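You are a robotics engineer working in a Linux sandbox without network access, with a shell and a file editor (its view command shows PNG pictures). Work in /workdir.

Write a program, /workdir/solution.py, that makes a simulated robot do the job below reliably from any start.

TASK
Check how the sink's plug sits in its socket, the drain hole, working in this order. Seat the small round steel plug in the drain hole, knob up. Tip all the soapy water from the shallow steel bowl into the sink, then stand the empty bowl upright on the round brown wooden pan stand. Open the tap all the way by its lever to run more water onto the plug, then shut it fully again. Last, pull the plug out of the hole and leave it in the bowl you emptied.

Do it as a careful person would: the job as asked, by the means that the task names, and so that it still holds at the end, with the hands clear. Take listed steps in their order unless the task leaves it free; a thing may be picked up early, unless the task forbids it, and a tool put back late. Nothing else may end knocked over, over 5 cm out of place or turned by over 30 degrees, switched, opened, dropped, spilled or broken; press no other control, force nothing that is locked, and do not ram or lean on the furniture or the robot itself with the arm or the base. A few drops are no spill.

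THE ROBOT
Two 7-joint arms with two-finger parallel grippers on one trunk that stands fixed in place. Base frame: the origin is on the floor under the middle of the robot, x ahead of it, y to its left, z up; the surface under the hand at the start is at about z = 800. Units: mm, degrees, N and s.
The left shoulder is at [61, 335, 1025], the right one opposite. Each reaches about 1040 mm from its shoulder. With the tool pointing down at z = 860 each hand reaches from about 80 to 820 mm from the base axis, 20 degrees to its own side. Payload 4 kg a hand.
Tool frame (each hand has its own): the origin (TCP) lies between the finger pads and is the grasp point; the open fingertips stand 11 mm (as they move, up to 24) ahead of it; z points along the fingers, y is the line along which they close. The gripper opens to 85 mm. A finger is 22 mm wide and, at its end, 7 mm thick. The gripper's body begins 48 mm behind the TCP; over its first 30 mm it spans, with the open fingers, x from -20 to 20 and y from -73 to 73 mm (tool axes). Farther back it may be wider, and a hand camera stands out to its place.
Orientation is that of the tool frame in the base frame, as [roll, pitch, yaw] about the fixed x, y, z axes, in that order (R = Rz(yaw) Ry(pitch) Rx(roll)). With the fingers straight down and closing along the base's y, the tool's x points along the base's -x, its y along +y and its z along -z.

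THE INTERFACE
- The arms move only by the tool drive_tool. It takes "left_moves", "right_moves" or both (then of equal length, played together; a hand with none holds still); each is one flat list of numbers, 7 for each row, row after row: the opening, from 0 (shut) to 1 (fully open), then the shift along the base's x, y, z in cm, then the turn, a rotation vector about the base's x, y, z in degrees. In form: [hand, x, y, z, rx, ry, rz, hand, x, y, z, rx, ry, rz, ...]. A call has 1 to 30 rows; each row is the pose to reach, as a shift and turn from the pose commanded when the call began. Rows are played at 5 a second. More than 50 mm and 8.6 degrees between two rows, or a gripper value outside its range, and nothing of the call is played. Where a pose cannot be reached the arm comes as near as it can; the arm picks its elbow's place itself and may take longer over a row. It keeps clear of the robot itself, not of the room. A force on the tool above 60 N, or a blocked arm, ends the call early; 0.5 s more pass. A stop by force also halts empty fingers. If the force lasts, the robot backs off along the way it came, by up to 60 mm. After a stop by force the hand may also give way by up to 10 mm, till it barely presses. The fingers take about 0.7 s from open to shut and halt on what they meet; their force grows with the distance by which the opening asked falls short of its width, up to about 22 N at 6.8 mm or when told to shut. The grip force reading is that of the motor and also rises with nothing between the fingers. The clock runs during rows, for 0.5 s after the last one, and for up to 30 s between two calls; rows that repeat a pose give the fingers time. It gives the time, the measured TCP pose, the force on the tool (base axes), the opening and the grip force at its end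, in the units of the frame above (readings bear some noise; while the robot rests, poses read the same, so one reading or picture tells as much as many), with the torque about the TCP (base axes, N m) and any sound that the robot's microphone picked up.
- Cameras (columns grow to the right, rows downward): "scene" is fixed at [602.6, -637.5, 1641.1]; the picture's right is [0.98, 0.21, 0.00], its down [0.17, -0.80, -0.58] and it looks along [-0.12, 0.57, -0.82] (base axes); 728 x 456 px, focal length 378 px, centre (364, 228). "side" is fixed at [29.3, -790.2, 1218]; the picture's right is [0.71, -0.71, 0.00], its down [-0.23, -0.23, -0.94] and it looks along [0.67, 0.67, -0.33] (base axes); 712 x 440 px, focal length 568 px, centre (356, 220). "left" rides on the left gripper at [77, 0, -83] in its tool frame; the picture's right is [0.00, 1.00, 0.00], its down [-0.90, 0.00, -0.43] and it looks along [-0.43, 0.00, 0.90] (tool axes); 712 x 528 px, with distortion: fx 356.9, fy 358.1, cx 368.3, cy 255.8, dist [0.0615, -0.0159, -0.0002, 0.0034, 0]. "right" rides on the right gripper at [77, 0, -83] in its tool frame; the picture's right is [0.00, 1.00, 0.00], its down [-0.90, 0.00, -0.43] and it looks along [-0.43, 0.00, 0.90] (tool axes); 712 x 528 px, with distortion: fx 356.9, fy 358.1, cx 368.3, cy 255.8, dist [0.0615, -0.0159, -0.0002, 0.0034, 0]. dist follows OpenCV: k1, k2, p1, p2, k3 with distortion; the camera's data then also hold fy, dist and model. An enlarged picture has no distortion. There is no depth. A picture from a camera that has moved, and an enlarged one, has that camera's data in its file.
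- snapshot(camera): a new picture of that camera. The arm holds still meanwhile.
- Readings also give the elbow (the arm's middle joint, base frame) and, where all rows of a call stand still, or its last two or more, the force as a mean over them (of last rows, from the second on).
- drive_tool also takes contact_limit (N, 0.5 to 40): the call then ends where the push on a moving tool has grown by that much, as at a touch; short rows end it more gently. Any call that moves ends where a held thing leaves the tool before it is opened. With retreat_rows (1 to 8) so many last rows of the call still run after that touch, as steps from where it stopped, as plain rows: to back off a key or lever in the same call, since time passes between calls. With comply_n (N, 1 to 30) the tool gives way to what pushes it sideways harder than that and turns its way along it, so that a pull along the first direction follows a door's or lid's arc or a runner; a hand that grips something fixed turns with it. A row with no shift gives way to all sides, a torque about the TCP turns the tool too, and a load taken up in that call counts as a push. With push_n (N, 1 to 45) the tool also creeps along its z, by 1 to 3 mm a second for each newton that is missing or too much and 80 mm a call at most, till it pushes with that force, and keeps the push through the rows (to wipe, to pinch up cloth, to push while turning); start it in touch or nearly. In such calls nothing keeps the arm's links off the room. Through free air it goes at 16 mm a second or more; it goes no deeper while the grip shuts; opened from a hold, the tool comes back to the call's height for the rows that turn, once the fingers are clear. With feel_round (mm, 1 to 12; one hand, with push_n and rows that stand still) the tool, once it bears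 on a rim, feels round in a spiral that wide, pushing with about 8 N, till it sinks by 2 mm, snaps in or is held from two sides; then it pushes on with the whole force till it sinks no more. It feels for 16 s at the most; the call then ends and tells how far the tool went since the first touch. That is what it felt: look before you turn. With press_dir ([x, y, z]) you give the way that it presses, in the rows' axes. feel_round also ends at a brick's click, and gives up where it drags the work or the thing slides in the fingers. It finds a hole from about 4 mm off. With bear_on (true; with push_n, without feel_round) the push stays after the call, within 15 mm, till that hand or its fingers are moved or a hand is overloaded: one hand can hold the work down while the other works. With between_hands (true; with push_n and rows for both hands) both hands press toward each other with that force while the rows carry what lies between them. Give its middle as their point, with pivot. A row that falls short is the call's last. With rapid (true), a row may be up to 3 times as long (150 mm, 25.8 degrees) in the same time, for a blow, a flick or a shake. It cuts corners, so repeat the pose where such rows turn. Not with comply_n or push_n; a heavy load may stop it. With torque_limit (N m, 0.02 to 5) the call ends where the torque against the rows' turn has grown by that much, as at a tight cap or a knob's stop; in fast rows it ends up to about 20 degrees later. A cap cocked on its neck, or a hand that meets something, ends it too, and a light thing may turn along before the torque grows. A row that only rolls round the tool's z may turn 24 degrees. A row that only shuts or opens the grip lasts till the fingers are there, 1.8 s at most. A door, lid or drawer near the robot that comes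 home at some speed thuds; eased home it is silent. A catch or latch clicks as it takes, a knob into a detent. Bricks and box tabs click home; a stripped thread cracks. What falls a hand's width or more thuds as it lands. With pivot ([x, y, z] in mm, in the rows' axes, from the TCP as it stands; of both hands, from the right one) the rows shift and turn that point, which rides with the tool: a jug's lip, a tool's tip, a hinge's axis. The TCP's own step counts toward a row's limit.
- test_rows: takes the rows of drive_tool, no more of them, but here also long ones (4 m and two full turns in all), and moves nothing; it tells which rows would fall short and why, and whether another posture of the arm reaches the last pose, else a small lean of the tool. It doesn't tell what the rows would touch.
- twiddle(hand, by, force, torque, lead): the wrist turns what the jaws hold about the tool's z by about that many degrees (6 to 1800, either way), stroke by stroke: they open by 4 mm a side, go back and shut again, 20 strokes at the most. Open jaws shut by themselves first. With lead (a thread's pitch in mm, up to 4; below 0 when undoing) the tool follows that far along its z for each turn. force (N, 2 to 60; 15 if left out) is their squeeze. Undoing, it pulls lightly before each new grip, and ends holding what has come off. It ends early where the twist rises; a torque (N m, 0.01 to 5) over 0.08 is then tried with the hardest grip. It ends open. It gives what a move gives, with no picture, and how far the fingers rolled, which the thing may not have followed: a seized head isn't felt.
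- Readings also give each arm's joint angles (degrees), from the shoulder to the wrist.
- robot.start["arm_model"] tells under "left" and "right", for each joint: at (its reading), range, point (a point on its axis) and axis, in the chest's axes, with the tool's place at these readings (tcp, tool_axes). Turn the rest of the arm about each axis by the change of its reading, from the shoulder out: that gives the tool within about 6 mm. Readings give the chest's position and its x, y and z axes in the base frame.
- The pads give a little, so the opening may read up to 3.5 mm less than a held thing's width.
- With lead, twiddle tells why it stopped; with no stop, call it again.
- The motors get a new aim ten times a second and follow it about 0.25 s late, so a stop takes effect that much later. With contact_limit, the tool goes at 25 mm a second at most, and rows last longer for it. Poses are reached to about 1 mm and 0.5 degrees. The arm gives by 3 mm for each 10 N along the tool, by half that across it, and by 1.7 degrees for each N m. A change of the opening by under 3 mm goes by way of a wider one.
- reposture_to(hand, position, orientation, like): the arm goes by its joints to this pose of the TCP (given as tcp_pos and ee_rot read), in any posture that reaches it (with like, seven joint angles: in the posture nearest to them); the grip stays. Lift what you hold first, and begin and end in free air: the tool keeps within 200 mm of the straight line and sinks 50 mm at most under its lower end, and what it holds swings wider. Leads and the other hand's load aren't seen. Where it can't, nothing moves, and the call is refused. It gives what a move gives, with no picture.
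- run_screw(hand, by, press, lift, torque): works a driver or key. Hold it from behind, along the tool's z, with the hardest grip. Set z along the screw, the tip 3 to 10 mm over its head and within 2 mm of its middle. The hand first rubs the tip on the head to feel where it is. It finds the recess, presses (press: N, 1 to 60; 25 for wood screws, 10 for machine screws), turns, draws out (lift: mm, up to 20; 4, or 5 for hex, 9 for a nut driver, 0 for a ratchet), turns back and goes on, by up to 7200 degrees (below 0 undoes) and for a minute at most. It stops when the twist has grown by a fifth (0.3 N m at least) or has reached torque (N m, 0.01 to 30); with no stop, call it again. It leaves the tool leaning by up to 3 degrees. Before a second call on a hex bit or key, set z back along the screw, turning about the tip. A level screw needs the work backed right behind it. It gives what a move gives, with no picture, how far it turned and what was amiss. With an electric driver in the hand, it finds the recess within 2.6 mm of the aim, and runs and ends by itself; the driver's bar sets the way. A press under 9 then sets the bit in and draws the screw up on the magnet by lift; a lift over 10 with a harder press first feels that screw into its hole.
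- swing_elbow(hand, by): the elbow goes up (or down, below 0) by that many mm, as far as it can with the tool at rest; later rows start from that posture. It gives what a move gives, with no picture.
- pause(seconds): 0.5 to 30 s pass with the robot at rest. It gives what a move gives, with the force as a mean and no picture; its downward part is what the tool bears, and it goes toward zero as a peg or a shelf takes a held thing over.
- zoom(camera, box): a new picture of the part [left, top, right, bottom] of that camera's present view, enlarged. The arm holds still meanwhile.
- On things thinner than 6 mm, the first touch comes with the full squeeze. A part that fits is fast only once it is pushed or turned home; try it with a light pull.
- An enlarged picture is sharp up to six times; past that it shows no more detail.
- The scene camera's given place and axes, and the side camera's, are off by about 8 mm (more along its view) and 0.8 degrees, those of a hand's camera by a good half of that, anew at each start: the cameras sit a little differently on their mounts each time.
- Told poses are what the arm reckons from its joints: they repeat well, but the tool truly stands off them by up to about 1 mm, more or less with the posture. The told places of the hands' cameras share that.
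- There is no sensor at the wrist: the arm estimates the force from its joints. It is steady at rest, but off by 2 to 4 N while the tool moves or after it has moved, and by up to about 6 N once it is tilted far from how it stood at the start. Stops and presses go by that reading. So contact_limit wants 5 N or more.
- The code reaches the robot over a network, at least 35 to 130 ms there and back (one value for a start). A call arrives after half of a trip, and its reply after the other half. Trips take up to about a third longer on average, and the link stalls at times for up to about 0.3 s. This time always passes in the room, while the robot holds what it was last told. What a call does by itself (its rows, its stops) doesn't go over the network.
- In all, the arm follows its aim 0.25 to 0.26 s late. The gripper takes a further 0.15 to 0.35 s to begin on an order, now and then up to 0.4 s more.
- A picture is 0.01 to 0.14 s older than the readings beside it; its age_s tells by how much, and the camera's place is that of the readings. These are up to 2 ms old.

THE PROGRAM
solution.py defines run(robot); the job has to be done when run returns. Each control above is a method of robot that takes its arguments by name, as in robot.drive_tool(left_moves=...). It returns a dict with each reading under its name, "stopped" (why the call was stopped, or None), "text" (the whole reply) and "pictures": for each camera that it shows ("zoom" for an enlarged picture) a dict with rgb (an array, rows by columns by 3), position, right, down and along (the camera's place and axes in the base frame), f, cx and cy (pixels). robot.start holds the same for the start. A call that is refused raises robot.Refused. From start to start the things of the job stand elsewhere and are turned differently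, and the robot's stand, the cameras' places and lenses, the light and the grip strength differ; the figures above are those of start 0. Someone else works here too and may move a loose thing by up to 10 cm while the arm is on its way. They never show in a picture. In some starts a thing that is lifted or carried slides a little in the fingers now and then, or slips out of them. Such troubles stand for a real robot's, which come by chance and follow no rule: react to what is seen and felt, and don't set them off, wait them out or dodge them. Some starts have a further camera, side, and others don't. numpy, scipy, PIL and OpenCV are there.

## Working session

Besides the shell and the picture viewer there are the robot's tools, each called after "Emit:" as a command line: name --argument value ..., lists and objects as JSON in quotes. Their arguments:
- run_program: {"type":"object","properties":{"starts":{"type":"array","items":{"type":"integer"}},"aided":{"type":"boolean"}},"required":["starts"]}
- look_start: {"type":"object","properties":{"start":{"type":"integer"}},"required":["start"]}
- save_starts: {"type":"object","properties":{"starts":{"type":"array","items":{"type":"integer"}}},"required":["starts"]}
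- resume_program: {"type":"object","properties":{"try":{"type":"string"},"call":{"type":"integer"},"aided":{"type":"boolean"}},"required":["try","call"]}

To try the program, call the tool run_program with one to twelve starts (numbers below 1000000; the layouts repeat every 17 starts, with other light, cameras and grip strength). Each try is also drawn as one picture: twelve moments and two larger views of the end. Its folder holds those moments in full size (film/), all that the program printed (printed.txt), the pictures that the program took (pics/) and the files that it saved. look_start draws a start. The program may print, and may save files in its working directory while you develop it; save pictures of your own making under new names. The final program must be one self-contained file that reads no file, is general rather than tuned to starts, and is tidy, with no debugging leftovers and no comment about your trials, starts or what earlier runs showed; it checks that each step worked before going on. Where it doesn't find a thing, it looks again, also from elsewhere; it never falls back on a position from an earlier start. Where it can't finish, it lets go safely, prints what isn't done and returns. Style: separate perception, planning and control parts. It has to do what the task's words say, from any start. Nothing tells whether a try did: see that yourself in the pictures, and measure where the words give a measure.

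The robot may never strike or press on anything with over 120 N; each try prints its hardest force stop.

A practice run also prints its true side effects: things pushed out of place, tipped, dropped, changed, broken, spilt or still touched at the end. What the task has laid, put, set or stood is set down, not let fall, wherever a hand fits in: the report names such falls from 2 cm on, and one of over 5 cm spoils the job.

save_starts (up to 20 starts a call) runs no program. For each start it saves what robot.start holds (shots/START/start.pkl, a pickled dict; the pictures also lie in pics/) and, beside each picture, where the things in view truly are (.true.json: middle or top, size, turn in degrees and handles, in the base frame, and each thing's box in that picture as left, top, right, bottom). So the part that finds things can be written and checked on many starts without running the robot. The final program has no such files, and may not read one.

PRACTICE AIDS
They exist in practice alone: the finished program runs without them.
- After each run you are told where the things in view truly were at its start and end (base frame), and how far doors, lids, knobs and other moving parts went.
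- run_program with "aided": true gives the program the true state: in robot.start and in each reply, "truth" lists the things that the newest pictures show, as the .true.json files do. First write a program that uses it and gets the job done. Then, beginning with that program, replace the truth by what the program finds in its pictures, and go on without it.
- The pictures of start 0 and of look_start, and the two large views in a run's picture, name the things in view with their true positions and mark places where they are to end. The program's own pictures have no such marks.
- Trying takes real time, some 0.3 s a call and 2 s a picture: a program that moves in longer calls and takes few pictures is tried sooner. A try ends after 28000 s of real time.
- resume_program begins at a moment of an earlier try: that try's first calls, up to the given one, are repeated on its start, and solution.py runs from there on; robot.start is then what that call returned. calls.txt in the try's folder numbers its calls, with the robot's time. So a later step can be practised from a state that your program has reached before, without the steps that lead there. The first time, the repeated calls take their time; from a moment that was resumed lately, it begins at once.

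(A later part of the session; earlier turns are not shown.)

```bash
cd /workdir; cat src/0_head.py src/3_control.py
```

```text
"""Sink plug check: seat the plug, tip the bowl out, run the tap, put the plug in the bowl.

Parts: geometry helpers, perception (pictures -> places), planning (places -> poses that
the arms can follow), control (poses -> robot calls) and the job itself.
Lengths are in mm and angles in degrees, in the robot's base frame unless said otherwise.
"""
import copy
from dataclasses import dataclass
from itertools import chain, cycle, islice

import cv2
import numpy as np
from scipy.optimize import least_squares
from scipy.spatial.transform import Rotation

# ======================================================================================
# Sizes of the things
# ======================================================================================

COUNTER_Z = 800.0                       # nominal height; the sink survey refines it

# The sink with its tap, in the sink's frame: origin on the drain, x towards the wall.
SINK_DEPTH = 170.0
SINK_RIM = (255.0, 268.0)               # half sizes of the outer edge
BASIN_MIDDLE_X, BASIN_HALF = -34.0, (185.0, 229.0)
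DRAIN_RING_R, DRAIN_FLANGE_R = 28.5, 45.5
LEVER_PIVOT = np.array([205.0, -46.0, 222.0])
LEVER_HANDLE = np.array([205.0, -65.0, 306.0])
LEVER_SPLAY = 3.5                       # the rod leans away from the spout by this angle
LEVER_TRAVEL = 40.0
SPOUT_OUTLET = np.array([15.0, 0.0, 390.0])
SPOUT_ARC_R, SPOUT_ARC_Z = 95.0, 422.0
COUNTER_FRONT_X, BACK_WALL_X, SIDE_WALL_Y = -335.0, 273.0, 487.0
SHELF_CORNER = np.array([80.0, -490.0, 690.0])
NEXT_COUNTER = ((-540.0, 70.0), (-680.0, 330.0))    # beyond each y, things may stand this tall

PLUG_R, PLUG_TOP_R, PLUG_H = 33.5, 27.0, 9.0
KNOB_R, KNOB_Z = 10.0, 22.5
BOWL_R, BOWL_FOOT_R, BOWL_H, BOWL_FLOOR = 82.0, 72.0, 59.0, 4.0
BOWL_FLARE = 8.0
STAND_R, STAND_H = 72.0, 13.0
BOTTLE_R, BOTTLE_H = 46.0, 225.0

HANDS = ("left", "right")
FULL_OPENING = 85.0
UP = np.array([0.0, 0.0, 1.0])


class Trouble(Exception):
    """A step cannot be done or did not work."""


# ======================================================================================
# Geometry helpers
# ======================================================================================

def turn(x=0.0, y=0.0, z=0.0):
    """Rotation matrix of a rotation vector."""
    return cv2.Rodrigues(np.radians([float(x), float(y), float(z)]))[0]


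def turn_between(a, b):
    """Rotation vector that takes orientation a to orientation b."""
    return Rotation.from_matrix(b @ a.T).as_rotvec(degrees=True)


def length(v):
    return float(np.linalg.norm(v))


def flat_distance(a, b):
    return length((np.asarray(a) - b)[:2])


@dataclass(frozen=True, eq=False)
class Pose:
    p: np.ndarray
    R: np.ndarray

    def __matmul__(self, other):
        return Pose(self.to_world(other.p), self.R @ other.R)

    def to_world(self, points):
        return np.asarray(points, float) @ self.R.T + self.p

    def to_local(self, points):
        return (np.asarray(points, float) - self.p) @ self.R

    def inverse(self):
        return Pose(-self.p @ self.R, self.R.T)

    def shifted(self, shift):
        return Pose(self.p + shift, self.R)

    def raised(self, height):
        return self.shifted(UP * height)

    def turned(self, rotation, pivot):
        return Pose(pivot + rotation @ (self.p - pivot), rotation @ self.R)

    def towards(self, other, share):
        return Pose(self.p + (other.p - self.p) * share,
                    turn(*(turn_between(self.R, other.R) * share)) @ self.R)


# ======================================================================================
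# Control
# ======================================================================================

ROWS_PER_SECOND, MAX_ROWS = 5, 30
JOINT_SPEED = 42.0                      # faster than this, the robot swings the elbow as it likes
SWING_STEP = 28.0                       # longer moves by the joints do not keep to a straight course


class Link:
    """The robot, with its latest readings."""

    def __init__(self, robot):
        self.robot = robot
        self.readings = dict(robot.start)

    def call(self, tool, **arguments):
        try:
            reply = getattr(self.robot, tool)(**arguments)
        except self.robot.Refused as refusal:
            raise Trouble(f"{tool} was refused: {refusal}") from refusal
        self.readings.update(reply)
        return reply


class Arm:
    """Smooth moves, guarded moves, the grip and the camera of one arm."""

    def __init__(self, link, hand):
        self.link, self.hand = link, hand
        self.side = 1.0 if hand == "left" else -1.0
        self.model = Kinematics(link.robot.start, hand)
        self.opening = min(self.width, FULL_OPENING)
        self.mount = NO_SHIFT

    def _read(self, name):
        return np.array(self.link.readings[f"{self.hand}_{name}"], float)

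    @property
    def pose(self):
        return Pose(self._read("tcp_pos"),
                    Rotation.from_euler("xyz", self._read("ee_rot"), degrees=True).as_matrix())

    @property
    def joints(self):
        return self._read("joint angles")

    @property
    def width(self):
        return float(self._read("grip_width"))

    def look(self):
        picture = self.link.call("snapshot", camera=self.hand)["pictures"][self.hand]
        return View(picture, self.mount, self.pose, self.width)

    def weigh(self, seconds=1.0):
        """The downward force on the resting tool."""
        self.link.call("pause", seconds=seconds)
        return -float(self._read("wrist_force")[2])

    def play(self, poses, **options):
        """One row for each pose. Returns why the robot stopped early, or None."""
        for first in range(0, len(poses), MAX_ROWS):
            start, rows = self.pose, []
            for pose in poses[first:first + MAX_ROWS]:
                rows += [self.opening / FULL_OPENING, *((pose.p - start.p) / 10.0), *turn_between(start.R, pose.R)]
            reply = self.link.call("drive_tool", **{f"{self.hand}_moves": [float(v) for v in rows]}, **options)
            if reply["stopped"]:
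                return reply["stopped"]
        return None

    def glide(self, waypoints, speed, turn_rate):
        """Move through waypoints, easing in and out. Returns why it stopped early, or None."""
        poses = [self.pose, *subdivide(self.pose, waypoints, 15.0, 3.5)]
        spans = np.array([max(length(b.p - a.p) / speed, length(turn_between(a.R, b.R)) / turn_rate, 1e-3)
                          for a, b in zip(poses, poses[1:])])
        postures = self.model.follow(self.joints, poses)
        if postures is not None:
            spans = np.maximum(spans, np.abs(np.diff(postures, axis=0)).max(axis=1) / JOINT_SPEED)
        marks = np.r_[0.0, np.cumsum(spans)]
        count = max(2, int(np.ceil(marks[-1] * ROWS_PER_SECOND * np.pi / 2.0)))
        legs = int(np.ceil(count / (MAX_ROWS - 1)))
        eased = (1.0 - np.cos(np.linspace(0.0, np.pi, int(np.ceil(count / legs)) + 1)[1:])) / 2.0
        for leg in range(legs):
            rows = []
            for moment in marks[-1] * (leg + eased) / legs:
                k = min(int(np.searchsorted(marks, moment)), len(spans)) - 1
                rows.append(poses[k].towards(poses[k + 1], (moment - marks[k]) / spans[k]))
            stopped = self.play(rows + rows[-1:])
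            if stopped:
                return stopped
        return None

    def press(self, waypoints, force):
        """Creep through waypoints until something pushes back. True if it was stopped."""
        return self.play(subdivide(self.pose, waypoints, 3.5, 2.0), contact_limit=force) is not None

    def grip(self, opening):
        self.opening = opening
        self.play([self.pose])

    def swing(self, pose, joints):
        """Go to a pose along a straight course of the joints. Returns why it stopped early, or None."""
        count = int(np.ceil(max(np.abs(joints - self.joints).max(), 1.0) / SWING_STEP))
        postures = np.linspace(self.joints, joints, count + 1)[1:]
        for posture, goal in zip(postures, [self.model.forward(q)[0] for q in postures[:-1]] + [pose]):
            angles = Rotation.from_matrix(goal.R).as_euler("xyz", degrees=True)
            stopped = self.link.call("reposture_to", hand=self.hand, position=goal.p.tolist(),
                                     orientation=angles.tolist(), like=posture.tolist())["stopped"]
            if stopped:
                return stopped
        return None
```

```bash
cd /workdir; cat src/1_see.py
```

```text
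# ======================================================================================
# Perception
# ======================================================================================

def small_pose(numbers):
    """Pose of three shifts and a rotation vector."""
    return Pose(np.array(numbers[:3], float), turn(*numbers[3:6]))


def sink_pose(numbers):
    """The sink's frame from the drain's place and a yaw."""
    return Pose(np.array(numbers[:3], float), turn(z=numbers[3]))


NO_SHIFT = small_pose(np.zeros(6))
CLOSE_VIEW = 520.0                      # from farther off, steel is not told from steel


class View:
    """A picture with its camera. A hand's picture also knows where the fingers hide the room."""

    def __init__(self, picture, mount=NO_SHIFT, tool=None, width=None):
        rgb = np.asarray(picture["rgb"], np.float32)
        self.told = Pose(np.array(picture["position"], float),
                         np.array([picture[axis] for axis in ("right", "down", "along")], float).T)
        self.camera = self.told @ mount
        self.focal = np.array([picture["f"], picture.get("fy") or picture["f"]], float)
        self.centre = np.array([picture["cx"], picture["cy"]], float)
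        self.distortion = np.array(picture.get("dist", np.zeros(5)), float)
        self.size = np.array(rgb.shape[1::-1])
        floor = 0.1 * float(np.mean(rgb)) + 3.0
        self.bright = np.log(cv2.GaussianBlur(rgb.mean(axis=2), (0, 0), 0.8) + floor)
        smooth = np.log(cv2.GaussianBlur(rgb, (0, 0), 2.0) + floor)
        self.warm = 3.0 * (smooth[..., 0] - 0.5 * (smooth[..., 1] + smooth[..., 2]))
        gx, gy = (cv2.Sobel(self.bright, cv2.CV_32F, *order) / 8.0 for order in ((1, 0), (0, 1)))
        self.lines = np.dstack([gx * gx - gy * gy, 2.0 * gx * gy]) / (gx * gx + gy * gy + 0.02 ** 2)[..., None]
        self.tool, self.clear = tool, np.ones(rgb.shape[:2], np.uint8)
        if tool is not None:
            self._hide_fingers(width)

    def hide(self, corners):
        """Leave out what lies behind the hull of these points."""
        cv2.fillConvexPoly(self.clear, cv2.convexHull(self.pixels(corners).astype(np.int32)), 0)

    def _hide_fingers(self, width):
        inner, tip = width / 2.0 - 2.0, 26.0 - 13.0 * (width / 85.0) ** 2
        pad = [(x, y, z) for x in (-13, 13) for y in (inner, inner + 12) for z in (tip, tip - 40)]
        link = [(x, y, tip - 36) for x in (-14, 14) for y in (inner, inner + 18)]
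        link += [(x, y, -60) for x in (-21, 19) for y in (min(inner, 12), inner / 3.5 + 64)]
        for side in (-1, 1):
            for corners in (pad, link):
                self.hide(self.tool.to_world(np.array(corners) * [1, side, 1]))

    def mounted(self, error):
        """This view, with the error in its camera's mounting taken out."""
        view = copy.copy(self)
        view.camera = self.told @ error
        return view

    def unmasked(self):
        view = copy.copy(self)
        view.clear = np.ones_like(self.clear)
        return view

    def pixels(self, points):
        local = self.camera.to_local(points)
        depth = np.maximum(local[..., 2], 1.0)
        x, y = np.clip(local[..., 0] / depth, -1.6, 1.6), np.clip(local[..., 1] / depth, -1.6, 1.6)
        k1, k2, p1, p2, k3 = self.distortion
        r2 = np.minimum(x * x + y * y, 2.0)
        radial = 1.0 + r2 * (k1 + r2 * (k2 + r2 * k3))
        bent = np.stack([x * radial + 2 * p1 * x * y + p2 * (r2 + 2 * x * x),
                         y * radial + 2 * p2 * x * y + p1 * (r2 + 2 * y * y)], axis=-1)
        return np.where(local[..., 2:] > 1.0, bent * self.focal + self.centre, -1.0)

    @staticmethod
    def sample(layer, pixels):
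        table = pixels.astype(np.float32).reshape(-1, pixels.shape[-2], 2)
        return cv2.remap(layer, table, None, cv2.INTER_LINEAR).reshape(pixels.shape[:-1])

    def shows(self, pixels):
        inside = np.all((pixels >= 2.0) & (pixels <= self.size - 3.0), axis=-1)
        return inside & (self.sample(self.clear, pixels) > 0)


@dataclass(frozen=True)
class Outline:
    """Points on a thing's edge, each with the edge's direction and that towards its brighter side.

    The layer says what makes the edge: a step in "bright" or "warm", or "lines" of either sign.
    """
    points: np.ndarray
    along: np.ndarray
    inward: np.ndarray
    layer: str = "bright"

    def at(self, pose):
        return Outline(pose.to_world(self.points), self.along @ pose.R.T, self.inward @ pose.R.T, self.layer)


def circle(radius, z, count, bright_inside=True, layer="bright"):
    angles = np.linspace(0.0, 2.0 * np.pi, count, endpoint=False)
    outward = np.c_[np.cos(angles), np.sin(angles), np.zeros(count)]
    return Outline(radius * outward + UP * z, np.cross(UP, outward), -outward if bright_inside else outward, layer)


def straight_edges(edges, layer="bright"):
    """An outline of edges given as start, end, direction towards the bright side, number of points."""
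    rows = [[point, np.subtract(end, start) / length(np.subtract(end, start)), inward]
            for start, end, inward, count in edges for point in np.linspace(start, end, count)]
    return Outline(*np.array(rows, float).transpose(1, 0, 2), layer)


def rim_outline():
    (x, y), z, corner = SINK_RIM, SINK_DEPTH + 1.0, 22.0
    return straight_edges([([-x, corner - y, z], [-x, y - corner, z], [1, 0, 0], 40),
                           ([corner - x, y, z], [x - corner, y, z], [0, -1, 0], 40),
                           ([corner - x, -y, z], [x - corner, -y, z], [0, 1, 0], 40)])


def fingers_outline():
    """The tips of the fully open fingers, in the tool frame."""
    y = FULL_OPENING / 2.0
    return straight_edges([edge for s in (-1, 1) for edge in (
        ([7.0, s * y, 10.5], [-8.0, s * y, 10.5], [0, 0, 1], 10),
        ([10.0, s * (y + 2), 8.5], [10.0, s * (y + 5), 8.5], [0, 0, 1], 6),
        ([-11.0, s * y, 6.0], [-11.0, s * y, -17.0], [-1, 0, 0], 10))])


FINGERS_OUTLINE = fingers_outline()
RIM_OUTLINE = rim_outline()
DRAIN_OUTLINE = circle(DRAIN_RING_R, 0.0, 36, bright_inside=False)
FLANGE_OUTLINE = circle(DRAIN_FLANGE_R, 0.0, 60, bright_inside=False)
BOWL_OUTLINE = circle(BOWL_R + 0.5, BOWL_H, 90, layer="lines")

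# A shape is the outlines by which a thing is known.
PLUG_TOP_SHAPE = (circle(KNOB_R + 1.0, KNOB_Z, 24, layer="lines"), circle(PLUG_TOP_R, PLUG_H, 36, layer="lines"))
PLUG_SHAPE = (PLUG_TOP_SHAPE[0], circle(PLUG_R, PLUG_H / 2.0, 48, layer="lines"))
PLUG_ON_DARK_SHAPE = (*PLUG_SHAPE, circle(PLUG_R, PLUG_H / 2.0, 48))
BOWL_SHAPE = (BOWL_OUTLINE, circle(BOWL_R + 0.5, BOWL_H, 45))
STAND_SHAPE = (circle(STAND_R, STAND_H / 2.0, 72, layer="warm"),)
STREAM_SHAPE = (straight_edges([([0.0, 0.0, 50.0], [0.0, 0.0, 330.0], [1, 0, 0], 60)], layer="lines"),)


def edge_votes(view, outline, shifts, blur):
    """For each shift of an outline: how many of its points lie on an edge, and how many are in view.

    The edge may be off by about the blur (mm).
    """
    if outline.layer == "lines":
        distance = np.min(np.linalg.norm(shifts + outline.points.mean(axis=0) - view.camera.p, axis=1))
        field = cv2.GaussianBlur(view.lines * view.clear[..., None], (0, 0), max(0.45 * blur * view.focal[0] / distance, 0.6))
        field /= np.linalg.norm(field, axis=2, keepdims=True) + 0.06
    votes, seen = [], []
    for part in np.array_split(shifts, len(shifts) // 4000 + 1):
        points = outline.points + part[:, None]
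        inside, outside = (view.pixels(points + sign * blur * outline.inward) for sign in (1, -1))
        visible = view.shows(inside) & view.shows(outside)
        if outline.layer == "lines":
            middle, (dx, dy) = (inside + outside) / 2.0, np.moveaxis(inside - outside, -1, 0)
            vote = (view.sample(field[..., 0], middle) * (dx * dx - dy * dy)
                    + view.sample(field[..., 1], middle) * 2.0 * dx * dy) / (dx * dx + dy * dy + 1e-9)
            vote = vote * np.abs(vote)
        else:
            layer = getattr(view, outline.layer)
            step = view.sample(layer, inside) - view.sample(layer, outside)
            vote = step / (np.abs(step) + 0.15)
        votes.append(np.sum(visible * vote, axis=1))
        seen.append(visible.sum(axis=1))
    return np.concatenate(votes), np.concatenate(seen)


def trace_edges(view, outline, reach):
    """Look for the edge within reach (mm) of each point. Gives the points in view, and of
    these the edge's pixel, the direction across the edge and whether there is one."""
    middle = view.pixels(outline.points)
    along = view.pixels(outline.points + outline.along) - middle
    inward = view.pixels(outline.points + outline.inward) - middle
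    across = along[:, ::-1] * [1, -1] / (np.linalg.norm(along, axis=1, keepdims=True) + 1e-9)
    scale = np.sum(across * inward, axis=1)
    across *= np.sign(scale)[:, None]
    span = np.maximum(np.abs(scale) * reach, 2.5)
    steps = np.linspace(-1.0, 1.0, 41) * span[:, None]
    line = middle[:, None] + steps[..., None] * across[:, None]
    slope = view.sample(view.bright, line + across[:, None]) - view.sample(view.bright, line - across[:, None])
    if outline.layer == "lines":
        slope = np.abs(slope)
    visible = view.shows(line).all(axis=1)
    best = np.argmax(slope, axis=1)
    rows = np.arange(len(best))
    found = (best > 0) & (best < 40) & (slope[rows, best] > 0.03)
    return visible, line[rows, best], across, found


def fit_outlines(scene_of, guess, spread, reaches, start=None):
    """Fit numbers so that outlines lie on the pictures' edges.

    scene_of turns the numbers into (view, outline) pairs; spread is how far each number may
    be from its guess. Gives the numbers, and for each pair the points on an edge and in view.
    """
    guess, spread = np.array(guess, float), np.array(spread, float)
    numbers = guess if start is None else start
    for reach in reaches:
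        traces = [trace_edges(view, outline, reach) for view, outline in scene_of(numbers)]

        def gaps(trial):
            return [np.sum((view.pixels(outline.points) - edge) * across, axis=1)[visible & found]
                    for (view, outline), (visible, edge, across, found) in zip(scene_of(trial), traces)]

        def misfit(trial):
            gap, softness = np.concatenate(gaps(trial)), max(0.25 * reach, 0.7)
            return np.r_[np.sign(gap) * softness * np.sqrt(np.log1p((gap / softness) ** 2)),
                         2.0 * (trial - guess) / spread]

        numbers = least_squares(misfit, numbers, x_scale=spread, max_nfev=15).x
    return numbers, [(int(np.sum(np.abs(gap) < 2.0)), int(trace[0].sum())) for gap, trace in zip(gaps(numbers), traces)]


def grid(xs, ys, z):
    return np.array([[x, y, z] for x in xs for y in ys], float)


def search(views, shape, shifts, blur, least_seen):
    """How well a shape fits at each shift, 0 to 1, over all the views.

    Points that are hidden count against it once less than the share least_seen is in view.
    """
    votes, seen = np.sum([edge_votes(view, outline, shifts, blur) for view in views for outline in shape], axis=0)
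    return votes / np.maximum(seen, least_seen * sum(len(outline.points) for outline in shape))


def rough_sink(views):
    """The drain's place to about a centimetre, or None."""
    xs, ys = np.arange(400.0, 900.0, 4.0), np.arange(-240.0, 240.0, 4.0)
    shifts = grid(xs, ys, COUNTER_Z - SINK_DEPTH)
    rim = search(views, [RIM_OUTLINE], shifts, 10.0, 0.5 * len(views))
    drain = np.mean([cv2.dilate(search([view], [DRAIN_OUTLINE], shifts, 4.5, 1.0).reshape(len(xs), -1),
                                np.ones((5, 5))).ravel() for view in views], axis=0)
    best = np.argmax(rim + drain)
    return shifts[best] if rim[best] > 0.5 and drain[best] > 0.3 else None


def survey_sink(views, finger_views, rough):
    """The sink's frame and the mounting error of each hand's camera; None if the pictures disagree.

    views are (hand, view) pairs; finger_views are such pairs with the open fingers before the basin.
    """
    def mounts_of(numbers):
        return {hand: small_pose(numbers[4 + 6 * k:]) for k, hand in enumerate(HANDS)}

    def scene_of(numbers, fingers=()):
        sink, mounts = sink_pose(numbers), mounts_of(numbers)
        outlines = RIM_OUTLINE.at(sink), DRAIN_OUTLINE.at(sink)
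        return ([(view.mounted(mounts[hand]), outline) for hand, view in views for outline in outlines]
                + [(view.mounted(mounts[hand]), FINGERS_OUTLINE.at(view.tool)) for hand, view in fingers])

    guess = np.r_[rough, np.zeros(13)]
    spread = [20.0, 20.0, 4.0, 2.0] + [4.0, 4.0, 8.0, 0.5, 0.5, 0.5] * 2
    fingers = [(hand, view.unmasked()) for hand, view in finger_views]
    numbers, _ = fit_outlines(scene_of, guess, spread, (16.0, 9.0, 5.0))
    numbers, support = fit_outlines(lambda trial: scene_of(trial, fingers), guess, spread, (5.0, 3.0, 2.0), numbers)
    on_edge, seen = np.sum(support, axis=0)
    return (sink_pose(numbers), mounts_of(numbers)) if on_edge > 0.65 * seen else None


def in_basin(sink, places, margin=0.0):
    return np.all(np.abs(sink.to_local(places)[..., :2] - [BASIN_MIDDLE_X, 0.0]) < np.array(BASIN_HALF) - margin, axis=-1)


def counter_places(sink, step):
    """Places on the counter around the basin."""
    places = sink.to_world(grid(np.arange(COUNTER_FRONT_X, BACK_WALL_X, step),
                                np.arange(-640.0, SIDE_WALL_Y, step), SINK_DEPTH))
    return places[~in_basin(sink, places)]


def basin_places(sink, step, radius):
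    """Places on the basin's floor for a thing of this radius."""
    places = places_around(sink.p, 240.0, step)
    return places[in_basin(sink, places, radius + 4.0)]


def places_around(middle, reach, step):
    offsets = np.arange(-reach, reach + 0.1, step)
    return middle + grid(offsets, offsets, 0.0)


def find_round(view, shape, places, step, least_fit, least_seen=0.5):
    """The foot of a round thing that stands level at one of these places, or None."""
    fits = search([view], shape, places, step, least_seen)
    best, best_fit = None, least_fit
    for _ in range(4):
        rough = places[np.argmax(fits)]
        fits = np.where(np.linalg.norm(places - rough, axis=1) < 4.0 * step, -1.0, fits)
        near = places_around(rough, 1.5 * step, 0.15 * step)
        fine = search([view], shape, near, 0.45 * step, least_seen)
        if fine.max() > best_fit:
            weight = np.maximum(fine - fine.max() + 0.04, 0.0)
            best, best_fit = weight @ near / weight.sum(), fine.max()
    return best


def plug_on_counter(view, sink, bowl):
    places = counter_places(sink, 4.0)
    if bowl is not None:
        places = places[np.linalg.norm((places - bowl)[:, :2], axis=1) > BOWL_R]
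    return find_round(view, PLUG_ON_DARK_SHAPE, places, 4.0, 0.56)


def plug_in_basin(view, sink):
    places = basin_places(sink, 3.0, PLUG_R)
    return find_round(view, PLUG_SHAPE, places[np.linalg.norm(places - sink.p, axis=1) > 18.0], 3.0, 0.55)


def plug_in_bowl(view, bowl):
    return find_round(view, PLUG_SHAPE, places_around(bowl + UP * BOWL_FLOOR, 39.0, 3.0), 3.0, 0.48)


def drain_state(view, sink):
    """The drain is open if a good part of its black ring shows; else it is covered, or hidden from this view."""
    ring, floor = (view.pixels(circle(radius, 0.0, 36).at(sink).points)
                   for radius in (DRAIN_RING_R - 5.0, DRAIN_FLANGE_R + 10.0))
    if view.shows(ring).sum() < 24 or view.shows(floor).sum() < 12:
        return "hidden"
    darkness = np.median(view.sample(view.bright, floor)[view.shows(floor)]) - view.sample(view.bright, ring)
    return "open" if np.mean(darkness[view.shows(ring)] > 0.68) > 0.3 else "covered"


def plug_on_drain(view, sink):
    """The plug's foot if it lies on or by the drain, dry or under water; else None."""
    if drain_state(view, sink) != "covered":
        return None
    return find_round(view, PLUG_TOP_SHAPE, places_around(sink.p, 30.0, 2.0), 2.0, 0.42)


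def plug_anywhere(view, sink, bowl):
    """The plug's foot on the counter or, as far as this view is close enough, on steel; else None."""
    plug = None
    if length(view.camera.p - sink.p) < CLOSE_VIEW:
        plug = plug_on_drain(view, sink)
        plug = plug_in_basin(view, sink) if plug is None else plug
    if plug is None and bowl is not None and length(view.camera.p - bowl) < CLOSE_VIEW - 150.0:
        plug = plug_in_bowl(view, bowl)
    return plug_on_counter(view, sink, bowl) if plug is None else plug


def drain_middle(view, sink):
    """The middle of the drain's flange as this view has it."""
    flat, [(on_edge, seen)] = fit_outlines(
        lambda xy: [(view, FLANGE_OUTLINE.at(small_pose([*xy, sink.p[2], 0.0, 0.0, 0.0])))],
        sink.p[:2], [3.0, 3.0], (4.0, 2.5, 1.5))
    return np.r_[flat, sink.p[2]] if on_edge > max(0.6 * seen, 20) else sink.p


def bowl_places(sink, stand):
    """Where the bowl may stand: on the counter, on the stand or in the basin."""
    places = counter_places(sink, 5.0)
    if stand is not None:
        places[np.linalg.norm((places - stand)[:, :2], axis=1) < STAND_R, 2] += STAND_H
    return np.vstack([places, basin_places(sink, 5.0, BOWL_FOOT_R)])


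def bowl_at(view, places):
    return find_round(view, BOWL_SHAPE, places, 5.0, 0.58)


def stand_on_counter(view, sink):
    return find_round(view, STAND_SHAPE, counter_places(sink, 5.0), 5.0, 0.48)


def stand_beside_bowl(view, sink, bowl):
    """The stand's foot if part of it shows beside the bowl; None if the bowl covers it."""
    view.hide(np.vstack([circle(BOWL_R + 4.0, BOWL_H, 24).points, circle(BOWL_FOOT_R + 4.0, 0.0, 24).points]) + bowl)
    places = counter_places(sink, 5.0)
    places = places[np.linalg.norm((places - bowl)[:, :2], axis=1) < 160.0]
    return find_round(view, STAND_SHAPE, places, 5.0, 0.48, least_seen=0.25)


def bottle_on_counter(view, sink):
    """The foot of the red bottle, the one tall thing by the sink, or None.

    Seen from above, it covers the counter from its foot outwards.
    """
    places = counter_places(sink, 5.0)
    pixels = view.pixels(places[:, None])
    red = places[(view.shows(pixels) & (view.sample(view.warm, pixels) > 2.8))[:, 0]]
    if len(red) < 40:
        return None
    away = (red - view.camera.p) * [1, 1, 0]
    ranges = np.linalg.norm(away, axis=1)
    front = ranges < np.sort(ranges)[10] + 20.0
    return red[front].mean(axis=0) + 20.0 * away[front].mean(axis=0) / ranges[front].mean()


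def stream_fit(view, sink):
    """How clearly a stream of water runs down from the spout, 0 to 1."""
    return float(search([view], STREAM_SHAPE, places_around(sink.to_world(SPOUT_OUTLET * [1, 1, 0]), 9.0, 1.5), 2.5, 0.4).max())
```

```bash
cd /workdir; cat src/2_plan.py
```

```text
# ======================================================================================
# Planning
# ======================================================================================

KNOB_IN_TOOL = np.array([-4.0, 0.0, 16.0])      # where the knob lies between the pads
PLUG_LEAN = 36.0
BOWL_LEAN = 30.0                        # puts the pads' diagonal upright on the bowl's wall
LEVER_LEAN = 52.0
POUR_TILT = 100.0
POUR_PLACES = (-55.0, -40.0, -20.0, -70.0)     # along the basin's edge
CARRY_HEIGHT = 25.0                     # things are carried low, so that a slip does no harm
LIFT_HEIGHT = 16.0
SAFE_MARGIN = 5.0                       # a way with less room than this is not chosen
SWING_MARGIN = 15.0                     # the same for moves by the joints
AMPLE_MARGIN = 30.0                     # more room than this is no better
GOOD_ENOUGH = 52.0                      # a rating at which the search for a better way ends
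SWIVELS = (0.0, 30.0, -30.0, 60.0, -60.0)

# The hand as spheres in the tool frame: x, y, z, radius.
HAND_SPHERES = np.array(
    [[0, 0, z, 39] for z in (-105, -140, -175, -210, -245)]
    + [[0, 0, -309, 58], [0, 0, -70, 24], [84, 0, -96, 19], [55, 0, -113, 12], [-38, 0, -100, 27]]
    + [[x, s * y, z, r] for s in (-1, 1)
       for x, y, z, r in ((60, 27, -149, 23), (0, 50, -64, 20), (0, 40, -28, 16), (0, 26, 2, 13))],
    float)


def hand_axes(heading, lean):
    """Fingers leaning from straight down towards a heading, the camera on the upper side."""
    return turn(z=heading) @ turn(y=-lean) @ np.diag([1.0, -1.0, -1.0])


def bearing(v):
    return float(np.degrees(np.arctan2(v[1], v[0])))


def knob_grip(plug_foot, heading):
    axes = hand_axes(heading, PLUG_LEAN)
    return Pose(plug_foot + UP * KNOB_Z - axes @ KNOB_IN_TOOL, axes)


def plug_way(plug_foot, heading, slant):
    """The way down to the knob: far, near, just above, there. A slant way ducks under the spout."""
    grip, back = knob_grip(plug_foot, heading), -slant * turn(z=heading)[:, 0]
    return [grip.shifted(85.0 * back + 205.0 * UP), grip.shifted(35.0 * back + 70.0 * UP), grip.raised(25.0), grip]


def rim_grip(side, sag=0.0):
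    """The tool in the frame of a bowl: origin in the rim's middle, x the way it will pour.

    A lifted bowl sags in the fingers; the hand makes up for that.
    """
    return Pose(np.array([-2.0, -side * (BOWL_R - 6.0), -22.0]),
                turn(x=side * (BOWL_FLARE + sag)) @ hand_axes(0.0, BOWL_LEAN))


def bowl_grip(bowl_foot, heading, side, sag=0.0):
    return bowl_frame(bowl_foot + UP * BOWL_H, heading) @ rim_grip(side, sag)


def bowl_frame(rim_middle, heading):
    return Pose(np.asarray(rim_middle, float), turn(z=heading))


def pour_way(sink, side, x, sag):
    """Tool poses that tip the bowl over the basin's edge, at x along it.

    As long as it is full the bowl stays low over the counter, where it has not far to fall.
    """
    edge = np.array([x, side * BASIN_HALF[1], SINK_DEPTH])
    level = bowl_frame(edge + [0.0, side * 25.0, CARRY_HEIGHT + BOWL_H], -90.0 * side)
    return [sink @ level.turned(turn(x=side * POUR_TILT * share), edge).shifted(
        share * np.array([0.0, -side * 15.0, 20.0])) @ rim_grip(side, sag) for share in np.linspace(0.0, 1.0, 7)]


def way_out_of_basin(sink, side, foot):
    """Places for the bowl's foot that lead from the basin's floor to above its edge, clear of the spout."""
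    return [foot + UP * 40.0] + [sink.to_world([-80.0, side * 110.0, z]) for z in (40.0, SINK_DEPTH + CARRY_HEIGHT)]


def way_into_bowl(start, bowl_foot, heading):
    """Tool poses that take the held plug over the bowl's rim: beside it, above its middle, on its floor."""
    grip = knob_grip(bowl_foot + UP * BOWL_FLOOR, heading)
    above = grip.raised(BOWL_H + CARRY_HEIGHT)
    away = (start.p - above.p) * [1, 1, 0]
    if length(away) > BOWL_R:
        away *= (BOWL_R + PLUG_R + 20.0) / length(away)
    return [above.shifted(away), above, grip]


def bowl_place(sink, stand):
    """Where the bowl's foot goes on the stand: in the middle, unless the rim would meet the wall."""
    place = sink.to_local(stand) + UP * STAND_H
    place[0] = min(place[0], BACK_WALL_X - BOWL_R - 5.0)
    return sink.to_world(place)


def lever_grip(sink, heading, angle):
    """The tool holding the lever's rod when the lever is opened by this angle."""
    axes = turn(x=LEVER_SPLAY) @ hand_axes(heading, LEVER_LEAN)
    shut = Pose(LEVER_HANDLE - 6.0 * axes[:, 2], axes)
    return sink @ shut.turned(turn(y=-angle), LEVER_PIVOT)


def camera_over(place, height, heading, lean=25.0):
    """The tool pose whose camera looks at a place from this height."""
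    axes = hand_axes(heading, lean)
    sight = axes @ np.array([-0.43, 0.0, 0.90])
    camera = np.asarray(place, float) + sight * height / sight[2]
    return Pose(camera - axes @ np.array([77.0, 0.0, -83.0]), axes)


def subdivide(start, waypoints, step, angle):
    """Poses along straight lines through the waypoints, at most step and angle apart."""
    poses = []
    for goal in waypoints:
        count = int(np.ceil(max(length(goal.p - start.p) / step,
                                length(turn_between(start.R, goal.R)) / angle, 1e-6)))
        poses += [start.towards(goal, k / count) for k in range(1, count + 1)]
        start = goal
    return poses


class Kinematics:
    """An arm's joints, from the model that the robot gives."""

    REACH_UNIT = 300.0                  # mm that weigh as much as a radian
    UPPER_ARM_ROLL, ELBOW, WRIST_BEND = 2, 3, 5

    def __init__(self, start, hand):
        model = start["arm_model"][hand]
        chest = Pose(np.array(start["chest position"], float), np.array(start["chest axes"], float).T)
        self.home = np.array(model["at"], float)
        self.low, self.high = np.array(model["range"], float).T
        self.points = chest.to_world(model["point"])
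        axes = np.array(model["axis"], float) @ chest.R.T
        self.axes = axes / np.linalg.norm(axes, axis=1, keepdims=True)
        self.tool = chest @ Pose(np.array(model["tcp"], float), np.array(model["tool_axes"], float).T)
        self.shoulder = self.points[1]

    def forward(self, joints):
        """The tool's pose, with a point on each joint's axis and the axes."""
        R, p, points, axes = np.eye(3), np.zeros(3), [], []
        for point, axis, angle in zip(self.points, self.axes, joints - self.home):
            points.append(R @ point + p)
            axes.append(R @ axis)
            step = turn(*(axis * angle))
            p, R = p + R @ (point - step @ point), R @ step
        return Pose(p, R) @ self.tool, np.array(points), np.array(axes)

    def solve(self, joints, goal, rounds, fixed=None):
        """Joints for a pose by least motion, as the robot picks them; None if out of reach."""
        for _ in range(rounds):
            tool, points, axes = self.forward(joints)
            error = np.r_[(goal.p - tool.p) / self.REACH_UNIT, np.radians(turn_between(tool.R, goal.R))]
            if length(error) < 2e-3:
                return joints
            jacobian = np.vstack([np.cross(axes, tool.p - points).T / self.REACH_UNIT, axes.T])
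            if fixed is not None:
                jacobian[:, fixed] = 0.0
            change = np.degrees(jacobian.T @ np.linalg.solve(jacobian @ jacobian.T + 1e-4 * np.eye(6), error))
            joints = np.clip(joints + change * min(1.0, 20.0 / (np.abs(change).max() + 1e-9)), self.low, self.high)
        return None

    def follow(self, joints, poses):
        """The postures along a row of close poses; None if one is out of reach."""
        postures = []
        for pose in poses:
            joints = self.solve(joints, pose, 6)
            if joints is None:
                return None
            postures.append(joints)
        return postures

    def posture(self, goal, swivel):
        """Joints for a pose with the elbow up and swung aside by this roll of the upper arm."""
        for roll in (0.0, 110.0, -110.0):
            seed = np.array([0.8 * swivel, 25.0, swivel, 95.0, 0.0, 55.0, roll])
            joints = self.solve(seed, goal, 25, fixed=self.UPPER_ARM_ROLL)
            if joints is not None:
                return joints
        return None

    def joint_room(self, joints):
        """Degrees to the nearest joint limit or the stretched elbow; a straight wrist is less good."""
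        return min(np.min(joints - self.low), np.min(self.high - joints), joints[self.ELBOW] - 15.0,
                   11.0 + 0.3 * abs(joints[self.WRIST_BEND]))

    def spheres(self, joints):
        tool, points, _ = self.forward(joints)
        shoulder, elbow, wrist = points[1], points[self.ELBOW], points[self.WRIST_BEND]
        return np.vstack([np.c_[np.linspace(shoulder, elbow, 8)[1:], np.linspace(54.0, 72.0, 7)],
                          np.c_[np.linspace(elbow, wrist, 7)[1:], np.linspace(64.0, 50.0, 6)],
                          np.c_[tool.to_world(HAND_SPHERES[:, :3]), HAND_SPHERES[:, 3]]])


class Room:
    """What an arm must keep clear of: counter, basin, walls, shelf, tap and loose things."""

    def __init__(self, sink):
        self.sink = sink
        self.loose = {}
        arc = np.linspace(0.0, np.pi, 21)
        column_x = LEVER_PIVOT[0]
        self.tap = np.vstack([
            [[column_x, 0.0, z, 24.0] for z in np.arange(SINK_DEPTH, 265.0, 15.0)],
            [[column_x, 0.0, z, 13.0] for z in np.arange(270.0, SPOUT_ARC_Z, 15.0)],
            [[column_x + SPOUT_ARC_R * (np.cos(a) - 1), 0.0, SPOUT_ARC_Z + SPOUT_ARC_R * np.sin(a), 13.0]
             for a in arc],
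            [[SPOUT_OUTLET[0], 0.0, z, 14.0] for z in np.arange(SPOUT_OUTLET[2], SPOUT_ARC_Z, 12.0)]])

    def put(self, name, foot, radius, height, hollow=False):
        """Note an upright round thing that stands in the way."""
        self.loose[name] = (np.asarray(foot, float), radius, height, hollow)

    def remove(self, name):
        self.loose.pop(name, None)

    def clearance(self, spheres, other_arm, ignore=()):
        centres, radii = spheres[:, :3], spheres[:, 3]
        local = self.sink.to_local(centres)
        x, y, z = local.T
        corner = 50.0
        outside = np.abs(np.c_[x - BASIN_MIDDLE_X, y]) - (np.array(BASIN_HALF) - 10.0 - corner)
        to_basin_wall = corner - np.linalg.norm(np.maximum(outside, 0.0), axis=1)
        beside = np.maximum(np.maximum(to_basin_wall, COUNTER_FRONT_X - x), 0.0)
        above = z - SINK_DEPTH
        gaps = [np.where(beside > 0, np.hypot(beside, np.maximum(above, 0.0)), above), z,
                BACK_WALL_X - x, SIDE_WALL_Y - y,
                np.linalg.norm(np.maximum((local - SHELF_CORNER) * [-1, 1, -1], 0.0), axis=1),
                *(np.hypot(np.maximum(y - edge, 0.0), np.maximum(above - height, 0.0)) for edge, height in NEXT_COUNTER),
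                self._to_spheres(local, self.tap), self._to_spheres(centres, other_arm) - 20.0]
        for name, (foot, radius, height, hollow) in self.loose.items():
            if name not in ignore:
                out = np.linalg.norm((centres - foot)[:, :2], axis=1) - radius
                out = np.abs(out) if hollow else np.maximum(out, 0.0)
                gaps.append(np.hypot(out, np.maximum(centres[:, 2] - foot[2] - height, 0.0)))
        return float(np.min(np.array(gaps) - radii))

    @staticmethod
    def _to_spheres(points, spheres):
        return np.min(np.linalg.norm(points[:, None] - spheres[:, :3], axis=2) - spheres[:, 3], axis=1)


class Planner:
    """Rehearses an arm's ways on its model, and picks the one with the most room."""

    def __init__(self, arms, room):
        self.arms, self.room = arms, room

    def margins(self, arm, postures, ignore=()):
        """For each posture the lesser of its clearance and its (weighted) room in the joints."""
        other = next(a for a in self.arms.values() if a is not arm)
        obstacle = other.model.spheres(other.joints)
        return np.array([min(self.room.clearance(arm.model.spheres(q), obstacle, ignore),
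                             2.0 * arm.model.joint_room(q), AMPLE_MARGIN) for q in postures])

    def rate(self, arm, waypoints, ignore=(), swing=None, least=SAFE_MARGIN):
        """How much room a way has; -inf if it is unsafe.

        It begins where the arm is. With swing, the arm gets to the first waypoint by moving its
        joints straight to these angles.
        """
        postures, start = [arm.joints], arm.pose
        if swing is not None:
            postures, start, waypoints = list(np.linspace(arm.joints, swing, 20)), waypoints[0], waypoints[1:]
        rest = arm.model.follow(postures[-1], subdivide(start, waypoints, 30.0, 7.0))
        if rest is None:
            return -np.inf
        margins = self.margins(arm, postures + rest, ignore)
        needed = np.r_[np.full(len(postures), SWING_MARGIN), np.full(len(rest), least)]
        if np.any(margins < np.minimum(needed, margins[0] - 1.0)):
            return -np.inf
        return float(margins[1:].min() + margins.mean())

    def is_clear(self, arm, waypoints, ignore=()):
        return np.isfinite(self.rate(arm, waypoints, ignore, least=0.0))

    def choose(self, arm, options, way_of, ignore=()):
        """The option whose way, from where the tool is, has the most room. Earlier ones are preferred."""
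        return self._best([(0.5 * rank, option) for rank, option in enumerate(options)],
                          lambda option: self.rate(arm, way_of(option), ignore))

    def choose_with_posture(self, arm, options, way_of, ignore=()):
        """Likewise, with the joint angles in which to begin the way."""
        postures = {}

        def rate(choice):
            way = way_of(choice[0])
            postures[choice] = arm.model.posture(way[0], choice[1])
            return -np.inf if postures[choice] is None else self.rate(arm, way, ignore, postures[choice])

        choice = self._best([(0.5 * rank + abs(swivel) / 20.0, (option, swivel))
                             for rank, option in enumerate(options) for swivel in SWIVELS], rate)
        return choice[0], postures[choice]

    @staticmethod
    def _best(priced_options, rate):
        best, best_score = None, -np.inf
        for price, option in sorted(priced_options, key=lambda entry: entry[0]):
            if best_score >= GOOD_ENOUGH - price:
                break
            score = rate(option) - price
            if score > best_score:
                best, best_score = option, score
        if best is None:
            raise Trouble("the arm has no safe way there")
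        return best


def headings_near(heading, spread=135.0, step=15.0):
    offsets = sorted(np.arange(-spread, spread + 1.0, step), key=abs)
    return [heading + offset for offset in offsets]
```

```bash
cd /workdir; sed -n 1,290p src/4_job.py
```

```text
TOUCH, LEVER_STOP = 8.0, 15.0           # N at which a guarded move ends


@dataclass(frozen=True)
class Hold:
    """How the fingers take a thing."""
    name: str
    opening: float
    least: float                        # widths between which they hold it
    most: float
    short: float                        # how far short of the grip pose they may come to bear


KNOB = Hold("plug", 44.0, 14.0, 26.0, 4.0)
RIM = Hold("bowl", 36.0, 2.0, 14.0, 14.0)
ROD = Hold("lever", 40.0, 7.0, 17.0, 4.0)


class Hands:
    """Moves that are rehearsed first and checked afterwards, and the care for what is held."""

    def __init__(self, robot):
        link = Link(robot)
        self.arms = {hand: Arm(link, hand) for hand in HANDS}
        self.room = Room(sink_pose([620.0, 0.0, COUNTER_Z - SINK_DEPTH, 0.0]))
        self.planner = Planner(self.arms, self.room)
        self.active = None              # the arm that is away from its rest pose
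        self.held, self.trail = None, []

    def arm_for(self, place):
        return self.arms["left" if self.room.sink.to_local(place)[1] > 0.0 else "right"]

    def both(self, first):
        return [first, *(arm for arm in self.arms.values() if arm is not first)]

    def move(self, arm, waypoints, speed=180.0, turn_rate=38.0, ignore=()):
        if not self.planner.is_clear(arm, waypoints, ignore):
            raise Trouble("the way ahead is not clear")
        if self.held:
            self.trail += [arm.pose, *waypoints[:-1]]
        stopped = arm.glide(waypoints, speed, turn_rate)
        self.check_hold(arm)
        if stopped or length(arm.pose.p - waypoints[-1].p) > 10.0:
            raise Trouble(f"the {arm.hand} arm fell short ({stopped})")

    def move_by_best(self, arm, options, way_of, legs, ignore=(), **pace):
        """Choose among ways, and go the first legs of it. Returns the option."""
        option = self.planner.choose(arm, options, way_of, ignore)
        self.move(arm, way_of(option)[:legs], ignore=ignore, **pace)
        return option

    def swing(self, arm, options, way_of, ignore=()):
        """Choose among ways, and swing the empty hand to where it begins. Returns the option."""
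        option, joints = self.planner.choose_with_posture(arm, options, way_of, ignore)
        stopped = arm.swing(way_of(option)[0], joints)
        if stopped:
            raise Trouble(f"the {arm.hand} arm fell short ({stopped})")
        return option

    def set_out(self, arm, options, way_of, ignore=()):
        """Swing an arm out to work; the other one rests meanwhile."""
        if self.active not in (None, arm):
            self.rest(self.active)
        try:
            return self.swing(arm, options, way_of, ignore)
        except Trouble:
            if self.active is None:
                raise
            self.rest(arm)
            return self.swing(arm, options, way_of, ignore)
        finally:
            self.active = arm

    def rest_pose(self, arm):
        """High beside the basin, the camera looking down on that side of the counter."""
        return camera_over(self.room.sink.to_world([-70.0, arm.side * 290.0, SINK_DEPTH]), 440.0, -arm.side * 5.0)

    def rest(self, arm):
        """Go to the rest pose, first backing out of wherever the hand is if need be."""
        goal = self.rest_pose(arm)
        if length(arm.pose.p - goal.p) > 5.0 or length(turn_between(arm.pose.R, goal.R)) > 2.0:
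            for _ in range(5):
                try:
                    self.swing(arm, [goal], lambda pose: [pose])
                    break
                except Trouble:
                    self.back_off(arm)
            else:
                raise Trouble(f"the {arm.hand} arm cannot get clear")
        if self.active is arm:
            self.active = None

    def back_off(self, arm, distance=70.0):
        pose = arm.pose
        back, aside = -pose.R[:, 2], np.array([0.0, arm.side, 0.0])
        ways = [UP, back, (UP + aside) / 1.4, (back + aside) / 1.4, aside, np.array([-1.0, 0.0, 0.0])]
        self.move_by_best(arm, range(len(ways)), lambda k: [pose.shifted(ways[k] * distance)], 1,
                          ignore=("bowl",), speed=100.0)

    def take(self, arm, grip, hold):
        """Creep to a grip pose and close the fingers on a thing."""
        if arm.press([grip], TOUCH + 2.0) and length(arm.pose.p - grip.p) > hold.short:
            raise Trouble(f"the fingers met something on their way to the {hold.name}")
        arm.grip(0.0)
        if not hold.least < arm.width < hold.most:
            arm.grip(hold.opening)
            raise Trouble(f"the fingers missed the {hold.name}")
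        self.held, self.trail = hold, []

    def check_hold(self, arm):
        if self.held and arm.width < self.held.least:
            name = self.held.name
            self.release(arm)
            raise Trouble(f"the {name} slipped out of the fingers")

    def release(self, arm):
        hold, self.held = self.held, None
        arm.grip(hold.opening)

    def set_down(self, arm, grip):
        """Lower what is held until it bears, and let go. It may have slid down in the fingers."""
        touched_at = np.inf
        for _ in range(4):
            touched = arm.press([grip.raised(-18.0)], TOUCH)
            self.check_hold(arm)
            height = arm.pose.p[2] - grip.p[2]
            if not touched:
                raise Trouble(f"there is nothing under the {self.held.name}")
            if height < 4.0 or height > touched_at - 2.0:
                break
            touched_at = height
        self.release(arm)

    def clear_away(self):
        """Take what is held back to where it came from, let go, and rest the arm."""
        arm = self.active
        if arm is None:
            return
        if self.held in (KNOB, RIM) and self.trail:
            home, *trail = self.trail
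            passed = int(np.argmin([length(pose.p - arm.pose.p) for pose in trail])) + 1 if trail else 0
            if passed:
                arm.glide(trail[:passed][::-1], 80.0, 20.0)
            arm.press([Pose(arm.pose.p, home.R).raised(-300.0)], TOUCH)
        if self.held:
            self.release(arm)
        self.back_off(arm)
        self.rest(arm)


# ======================================================================================
# The job
# ======================================================================================

ATTEMPTS = 8
SEATED = 2.0                            # how near the plug is brought to the drain's middle
ON_STAND = 14.0                         # how far the bowl may be from its place on the stand
FULL_SAG, EMPTY_SAG = 5.0, 3.5          # how far the bowl hangs down from the fingers, in degrees
WATER_WEIGHT = 2.0                      # N; the least that the tipped bowl should have lost


class Job:
    """The steps. Each looks at how things stand, acts, and raises Trouble unless it worked."""

    def __init__(self, robot):
        self.hands = Hands(robot)
        self.arms, self.room = self.hands.arms, self.hands.room
        self.sink_views = [(hand, View(robot.start["pictures"][hand], NO_SHIFT, arm.pose, arm.width))
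                           for hand, arm in self.arms.items()]
        self.survey_headings = cycle((53.0, 45.0, 61.0))
        self.bowl = self.bowl_home = self.stand = None
        self.bowl_is_empty = self.bowl_is_set = self.tap_was_open = False
        self.lever_angle = 0.0

    @property
    def sink(self):
        return self.room.sink

    # ---- looking around ----

    def survey(self):
        """Find the sink, and by it how the hands' cameras sit."""
        self.place_sink_roughly()
        for arm in self.arms.values():
            self.hands.rest(arm)
            self.sink_views.append((arm.hand, arm.look()))
        if not self.place_sink_roughly():
            raise Trouble("the sink is nowhere to be seen")
        finger_views, heading = [], next(self.survey_headings)
        for arm in self.arms.values():
            self.hands.set_out(arm, headings_near(-arm.side * heading, 15.0),
                               lambda h: [camera_over(self.sink.p, 440.0, h, lean=45.0)])
            finger_views.append((arm.hand, arm.look()))
            self.hands.rest(arm)
        self.sink_views += finger_views
        result = survey_sink(self.sink_views, finger_views, self.sink.p)
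        if result is None:
            raise Trouble("the pictures of the sink do not agree")
        self.room.sink, mounts = result
        for hand, arm in self.arms.items():
            arm.mount = mounts[hand]

    def place_sink_roughly(self):
        drain = rough_sink([view for _, view in self.sink_views[-4:]])
        if drain is not None:
            self.room.sink = sink_pose([*drain, 0.0])
        return drain is not None

    def rest_view(self, arm):
        self.hands.rest(arm)
        view = arm.look()
        bottle = bottle_on_counter(view, self.sink)
        if bottle is not None:
            self.room.put("bottle", bottle, BOTTLE_R, BOTTLE_H)
        return view

    def rest_views(self, first):
        return (self.rest_view(arm) for arm in self.hands.both(first))

    def close_views(self, first, spots, height):
        """Views from over these spots, given in the sink's frame for the left arm."""
        for arm in self.hands.both(first):
            for x, y, z in spots:
                spot = self.sink.to_world([x, arm.side * y, z])
                try:
                    self.hands.set_out(arm, headings_near(0.0, 90.0, 30.0), lambda h: [camera_over(spot, height, h)])
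                except Trouble:
                    continue
                yield arm.look()

    def counter_views(self, first):
        return self.close_views(first, [(-230.0, 330.0, SINK_DEPTH), (60.0, 340.0, SINK_DEPTH)], 400.0)

    def basin_views(self, first):
        self.hands.set_out(first, self.drain_headings(first), lambda heading: plug_way(self.sink.p, heading, 1.0))
        yield first.look()
        yield from self.close_views(first, [(-150.0, 130.0, 0.0), (0.0, 160.0, 0.0)], 400.0)

    def drain_headings(self, arm):
        return headings_near(bearing(self.sink.p - arm.model.shoulder) - 5.0 * arm.side, 30.0, 10.0)

    @staticmethod
    def look_for(name, find, *sources):
        for view in chain(*sources):
            place = find(view)
            if place is not None:
                return place
        raise Trouble(f"the {name} is nowhere to be seen")

    # ---- the plug ----

    def spot_plug(self, view):
        return plug_anywhere(view, self.sink, self.bowl if self.bowl_is_empty else None)

    def take_plug(self, arm, plug, onward):
        """Go to the plug, following it if it is moved, and lift it by its knob.

        onward gives, from the way down, the poses that are to follow. Returns the way down.
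        """
        arm.opening = KNOB.opening
        for _ in range(4):
            facing = bearing(plug - arm.model.shoulder) - 5.0 * arm.side
            options = [(heading, slant) for heading in headings_near(facing, 165.0) for slant in (1.0, 0.0)]
            option = self.hands.set_out(arm, options, lambda o: plug_way(plug, *o) + onward(plug_way(plug, *o)))
            far, near, *_ = plug_way(plug, *option)
            self.hands.move(arm, [near])
            seen = self.spot_plug(arm.look())
            if seen is not None and length(seen - plug) < 12.0:
                return self.lift_plug(arm, seen, option)
            self.hands.move(arm, [far])
            plug = self.spot_plug(arm.look()) if seen is None else seen
            if plug is None:
                break
        raise Trouble("the plug is no longer where it was")

    def lift_plug(self, arm, plug, option):
        way = plug_way(plug, *option)
        self.hands.move(arm, [way[2]], speed=90.0)
        self.hands.take(arm, way[3], KNOB)
        self.hands.move(arm, [way[2]], speed=50.0)
        return way

    def seat_plug(self):
        left = self.arms["left"]
        plug = self.look_for("plug", self.spot_plug, self.rest_views(left), self.basin_views(left),
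                             self.counter_views(left))
        arm, aim = self.hands.arm_for(plug), self.sink.p
        headings, first = self.drain_headings(arm), 2 if in_basin(self.sink, plug) else 0
```

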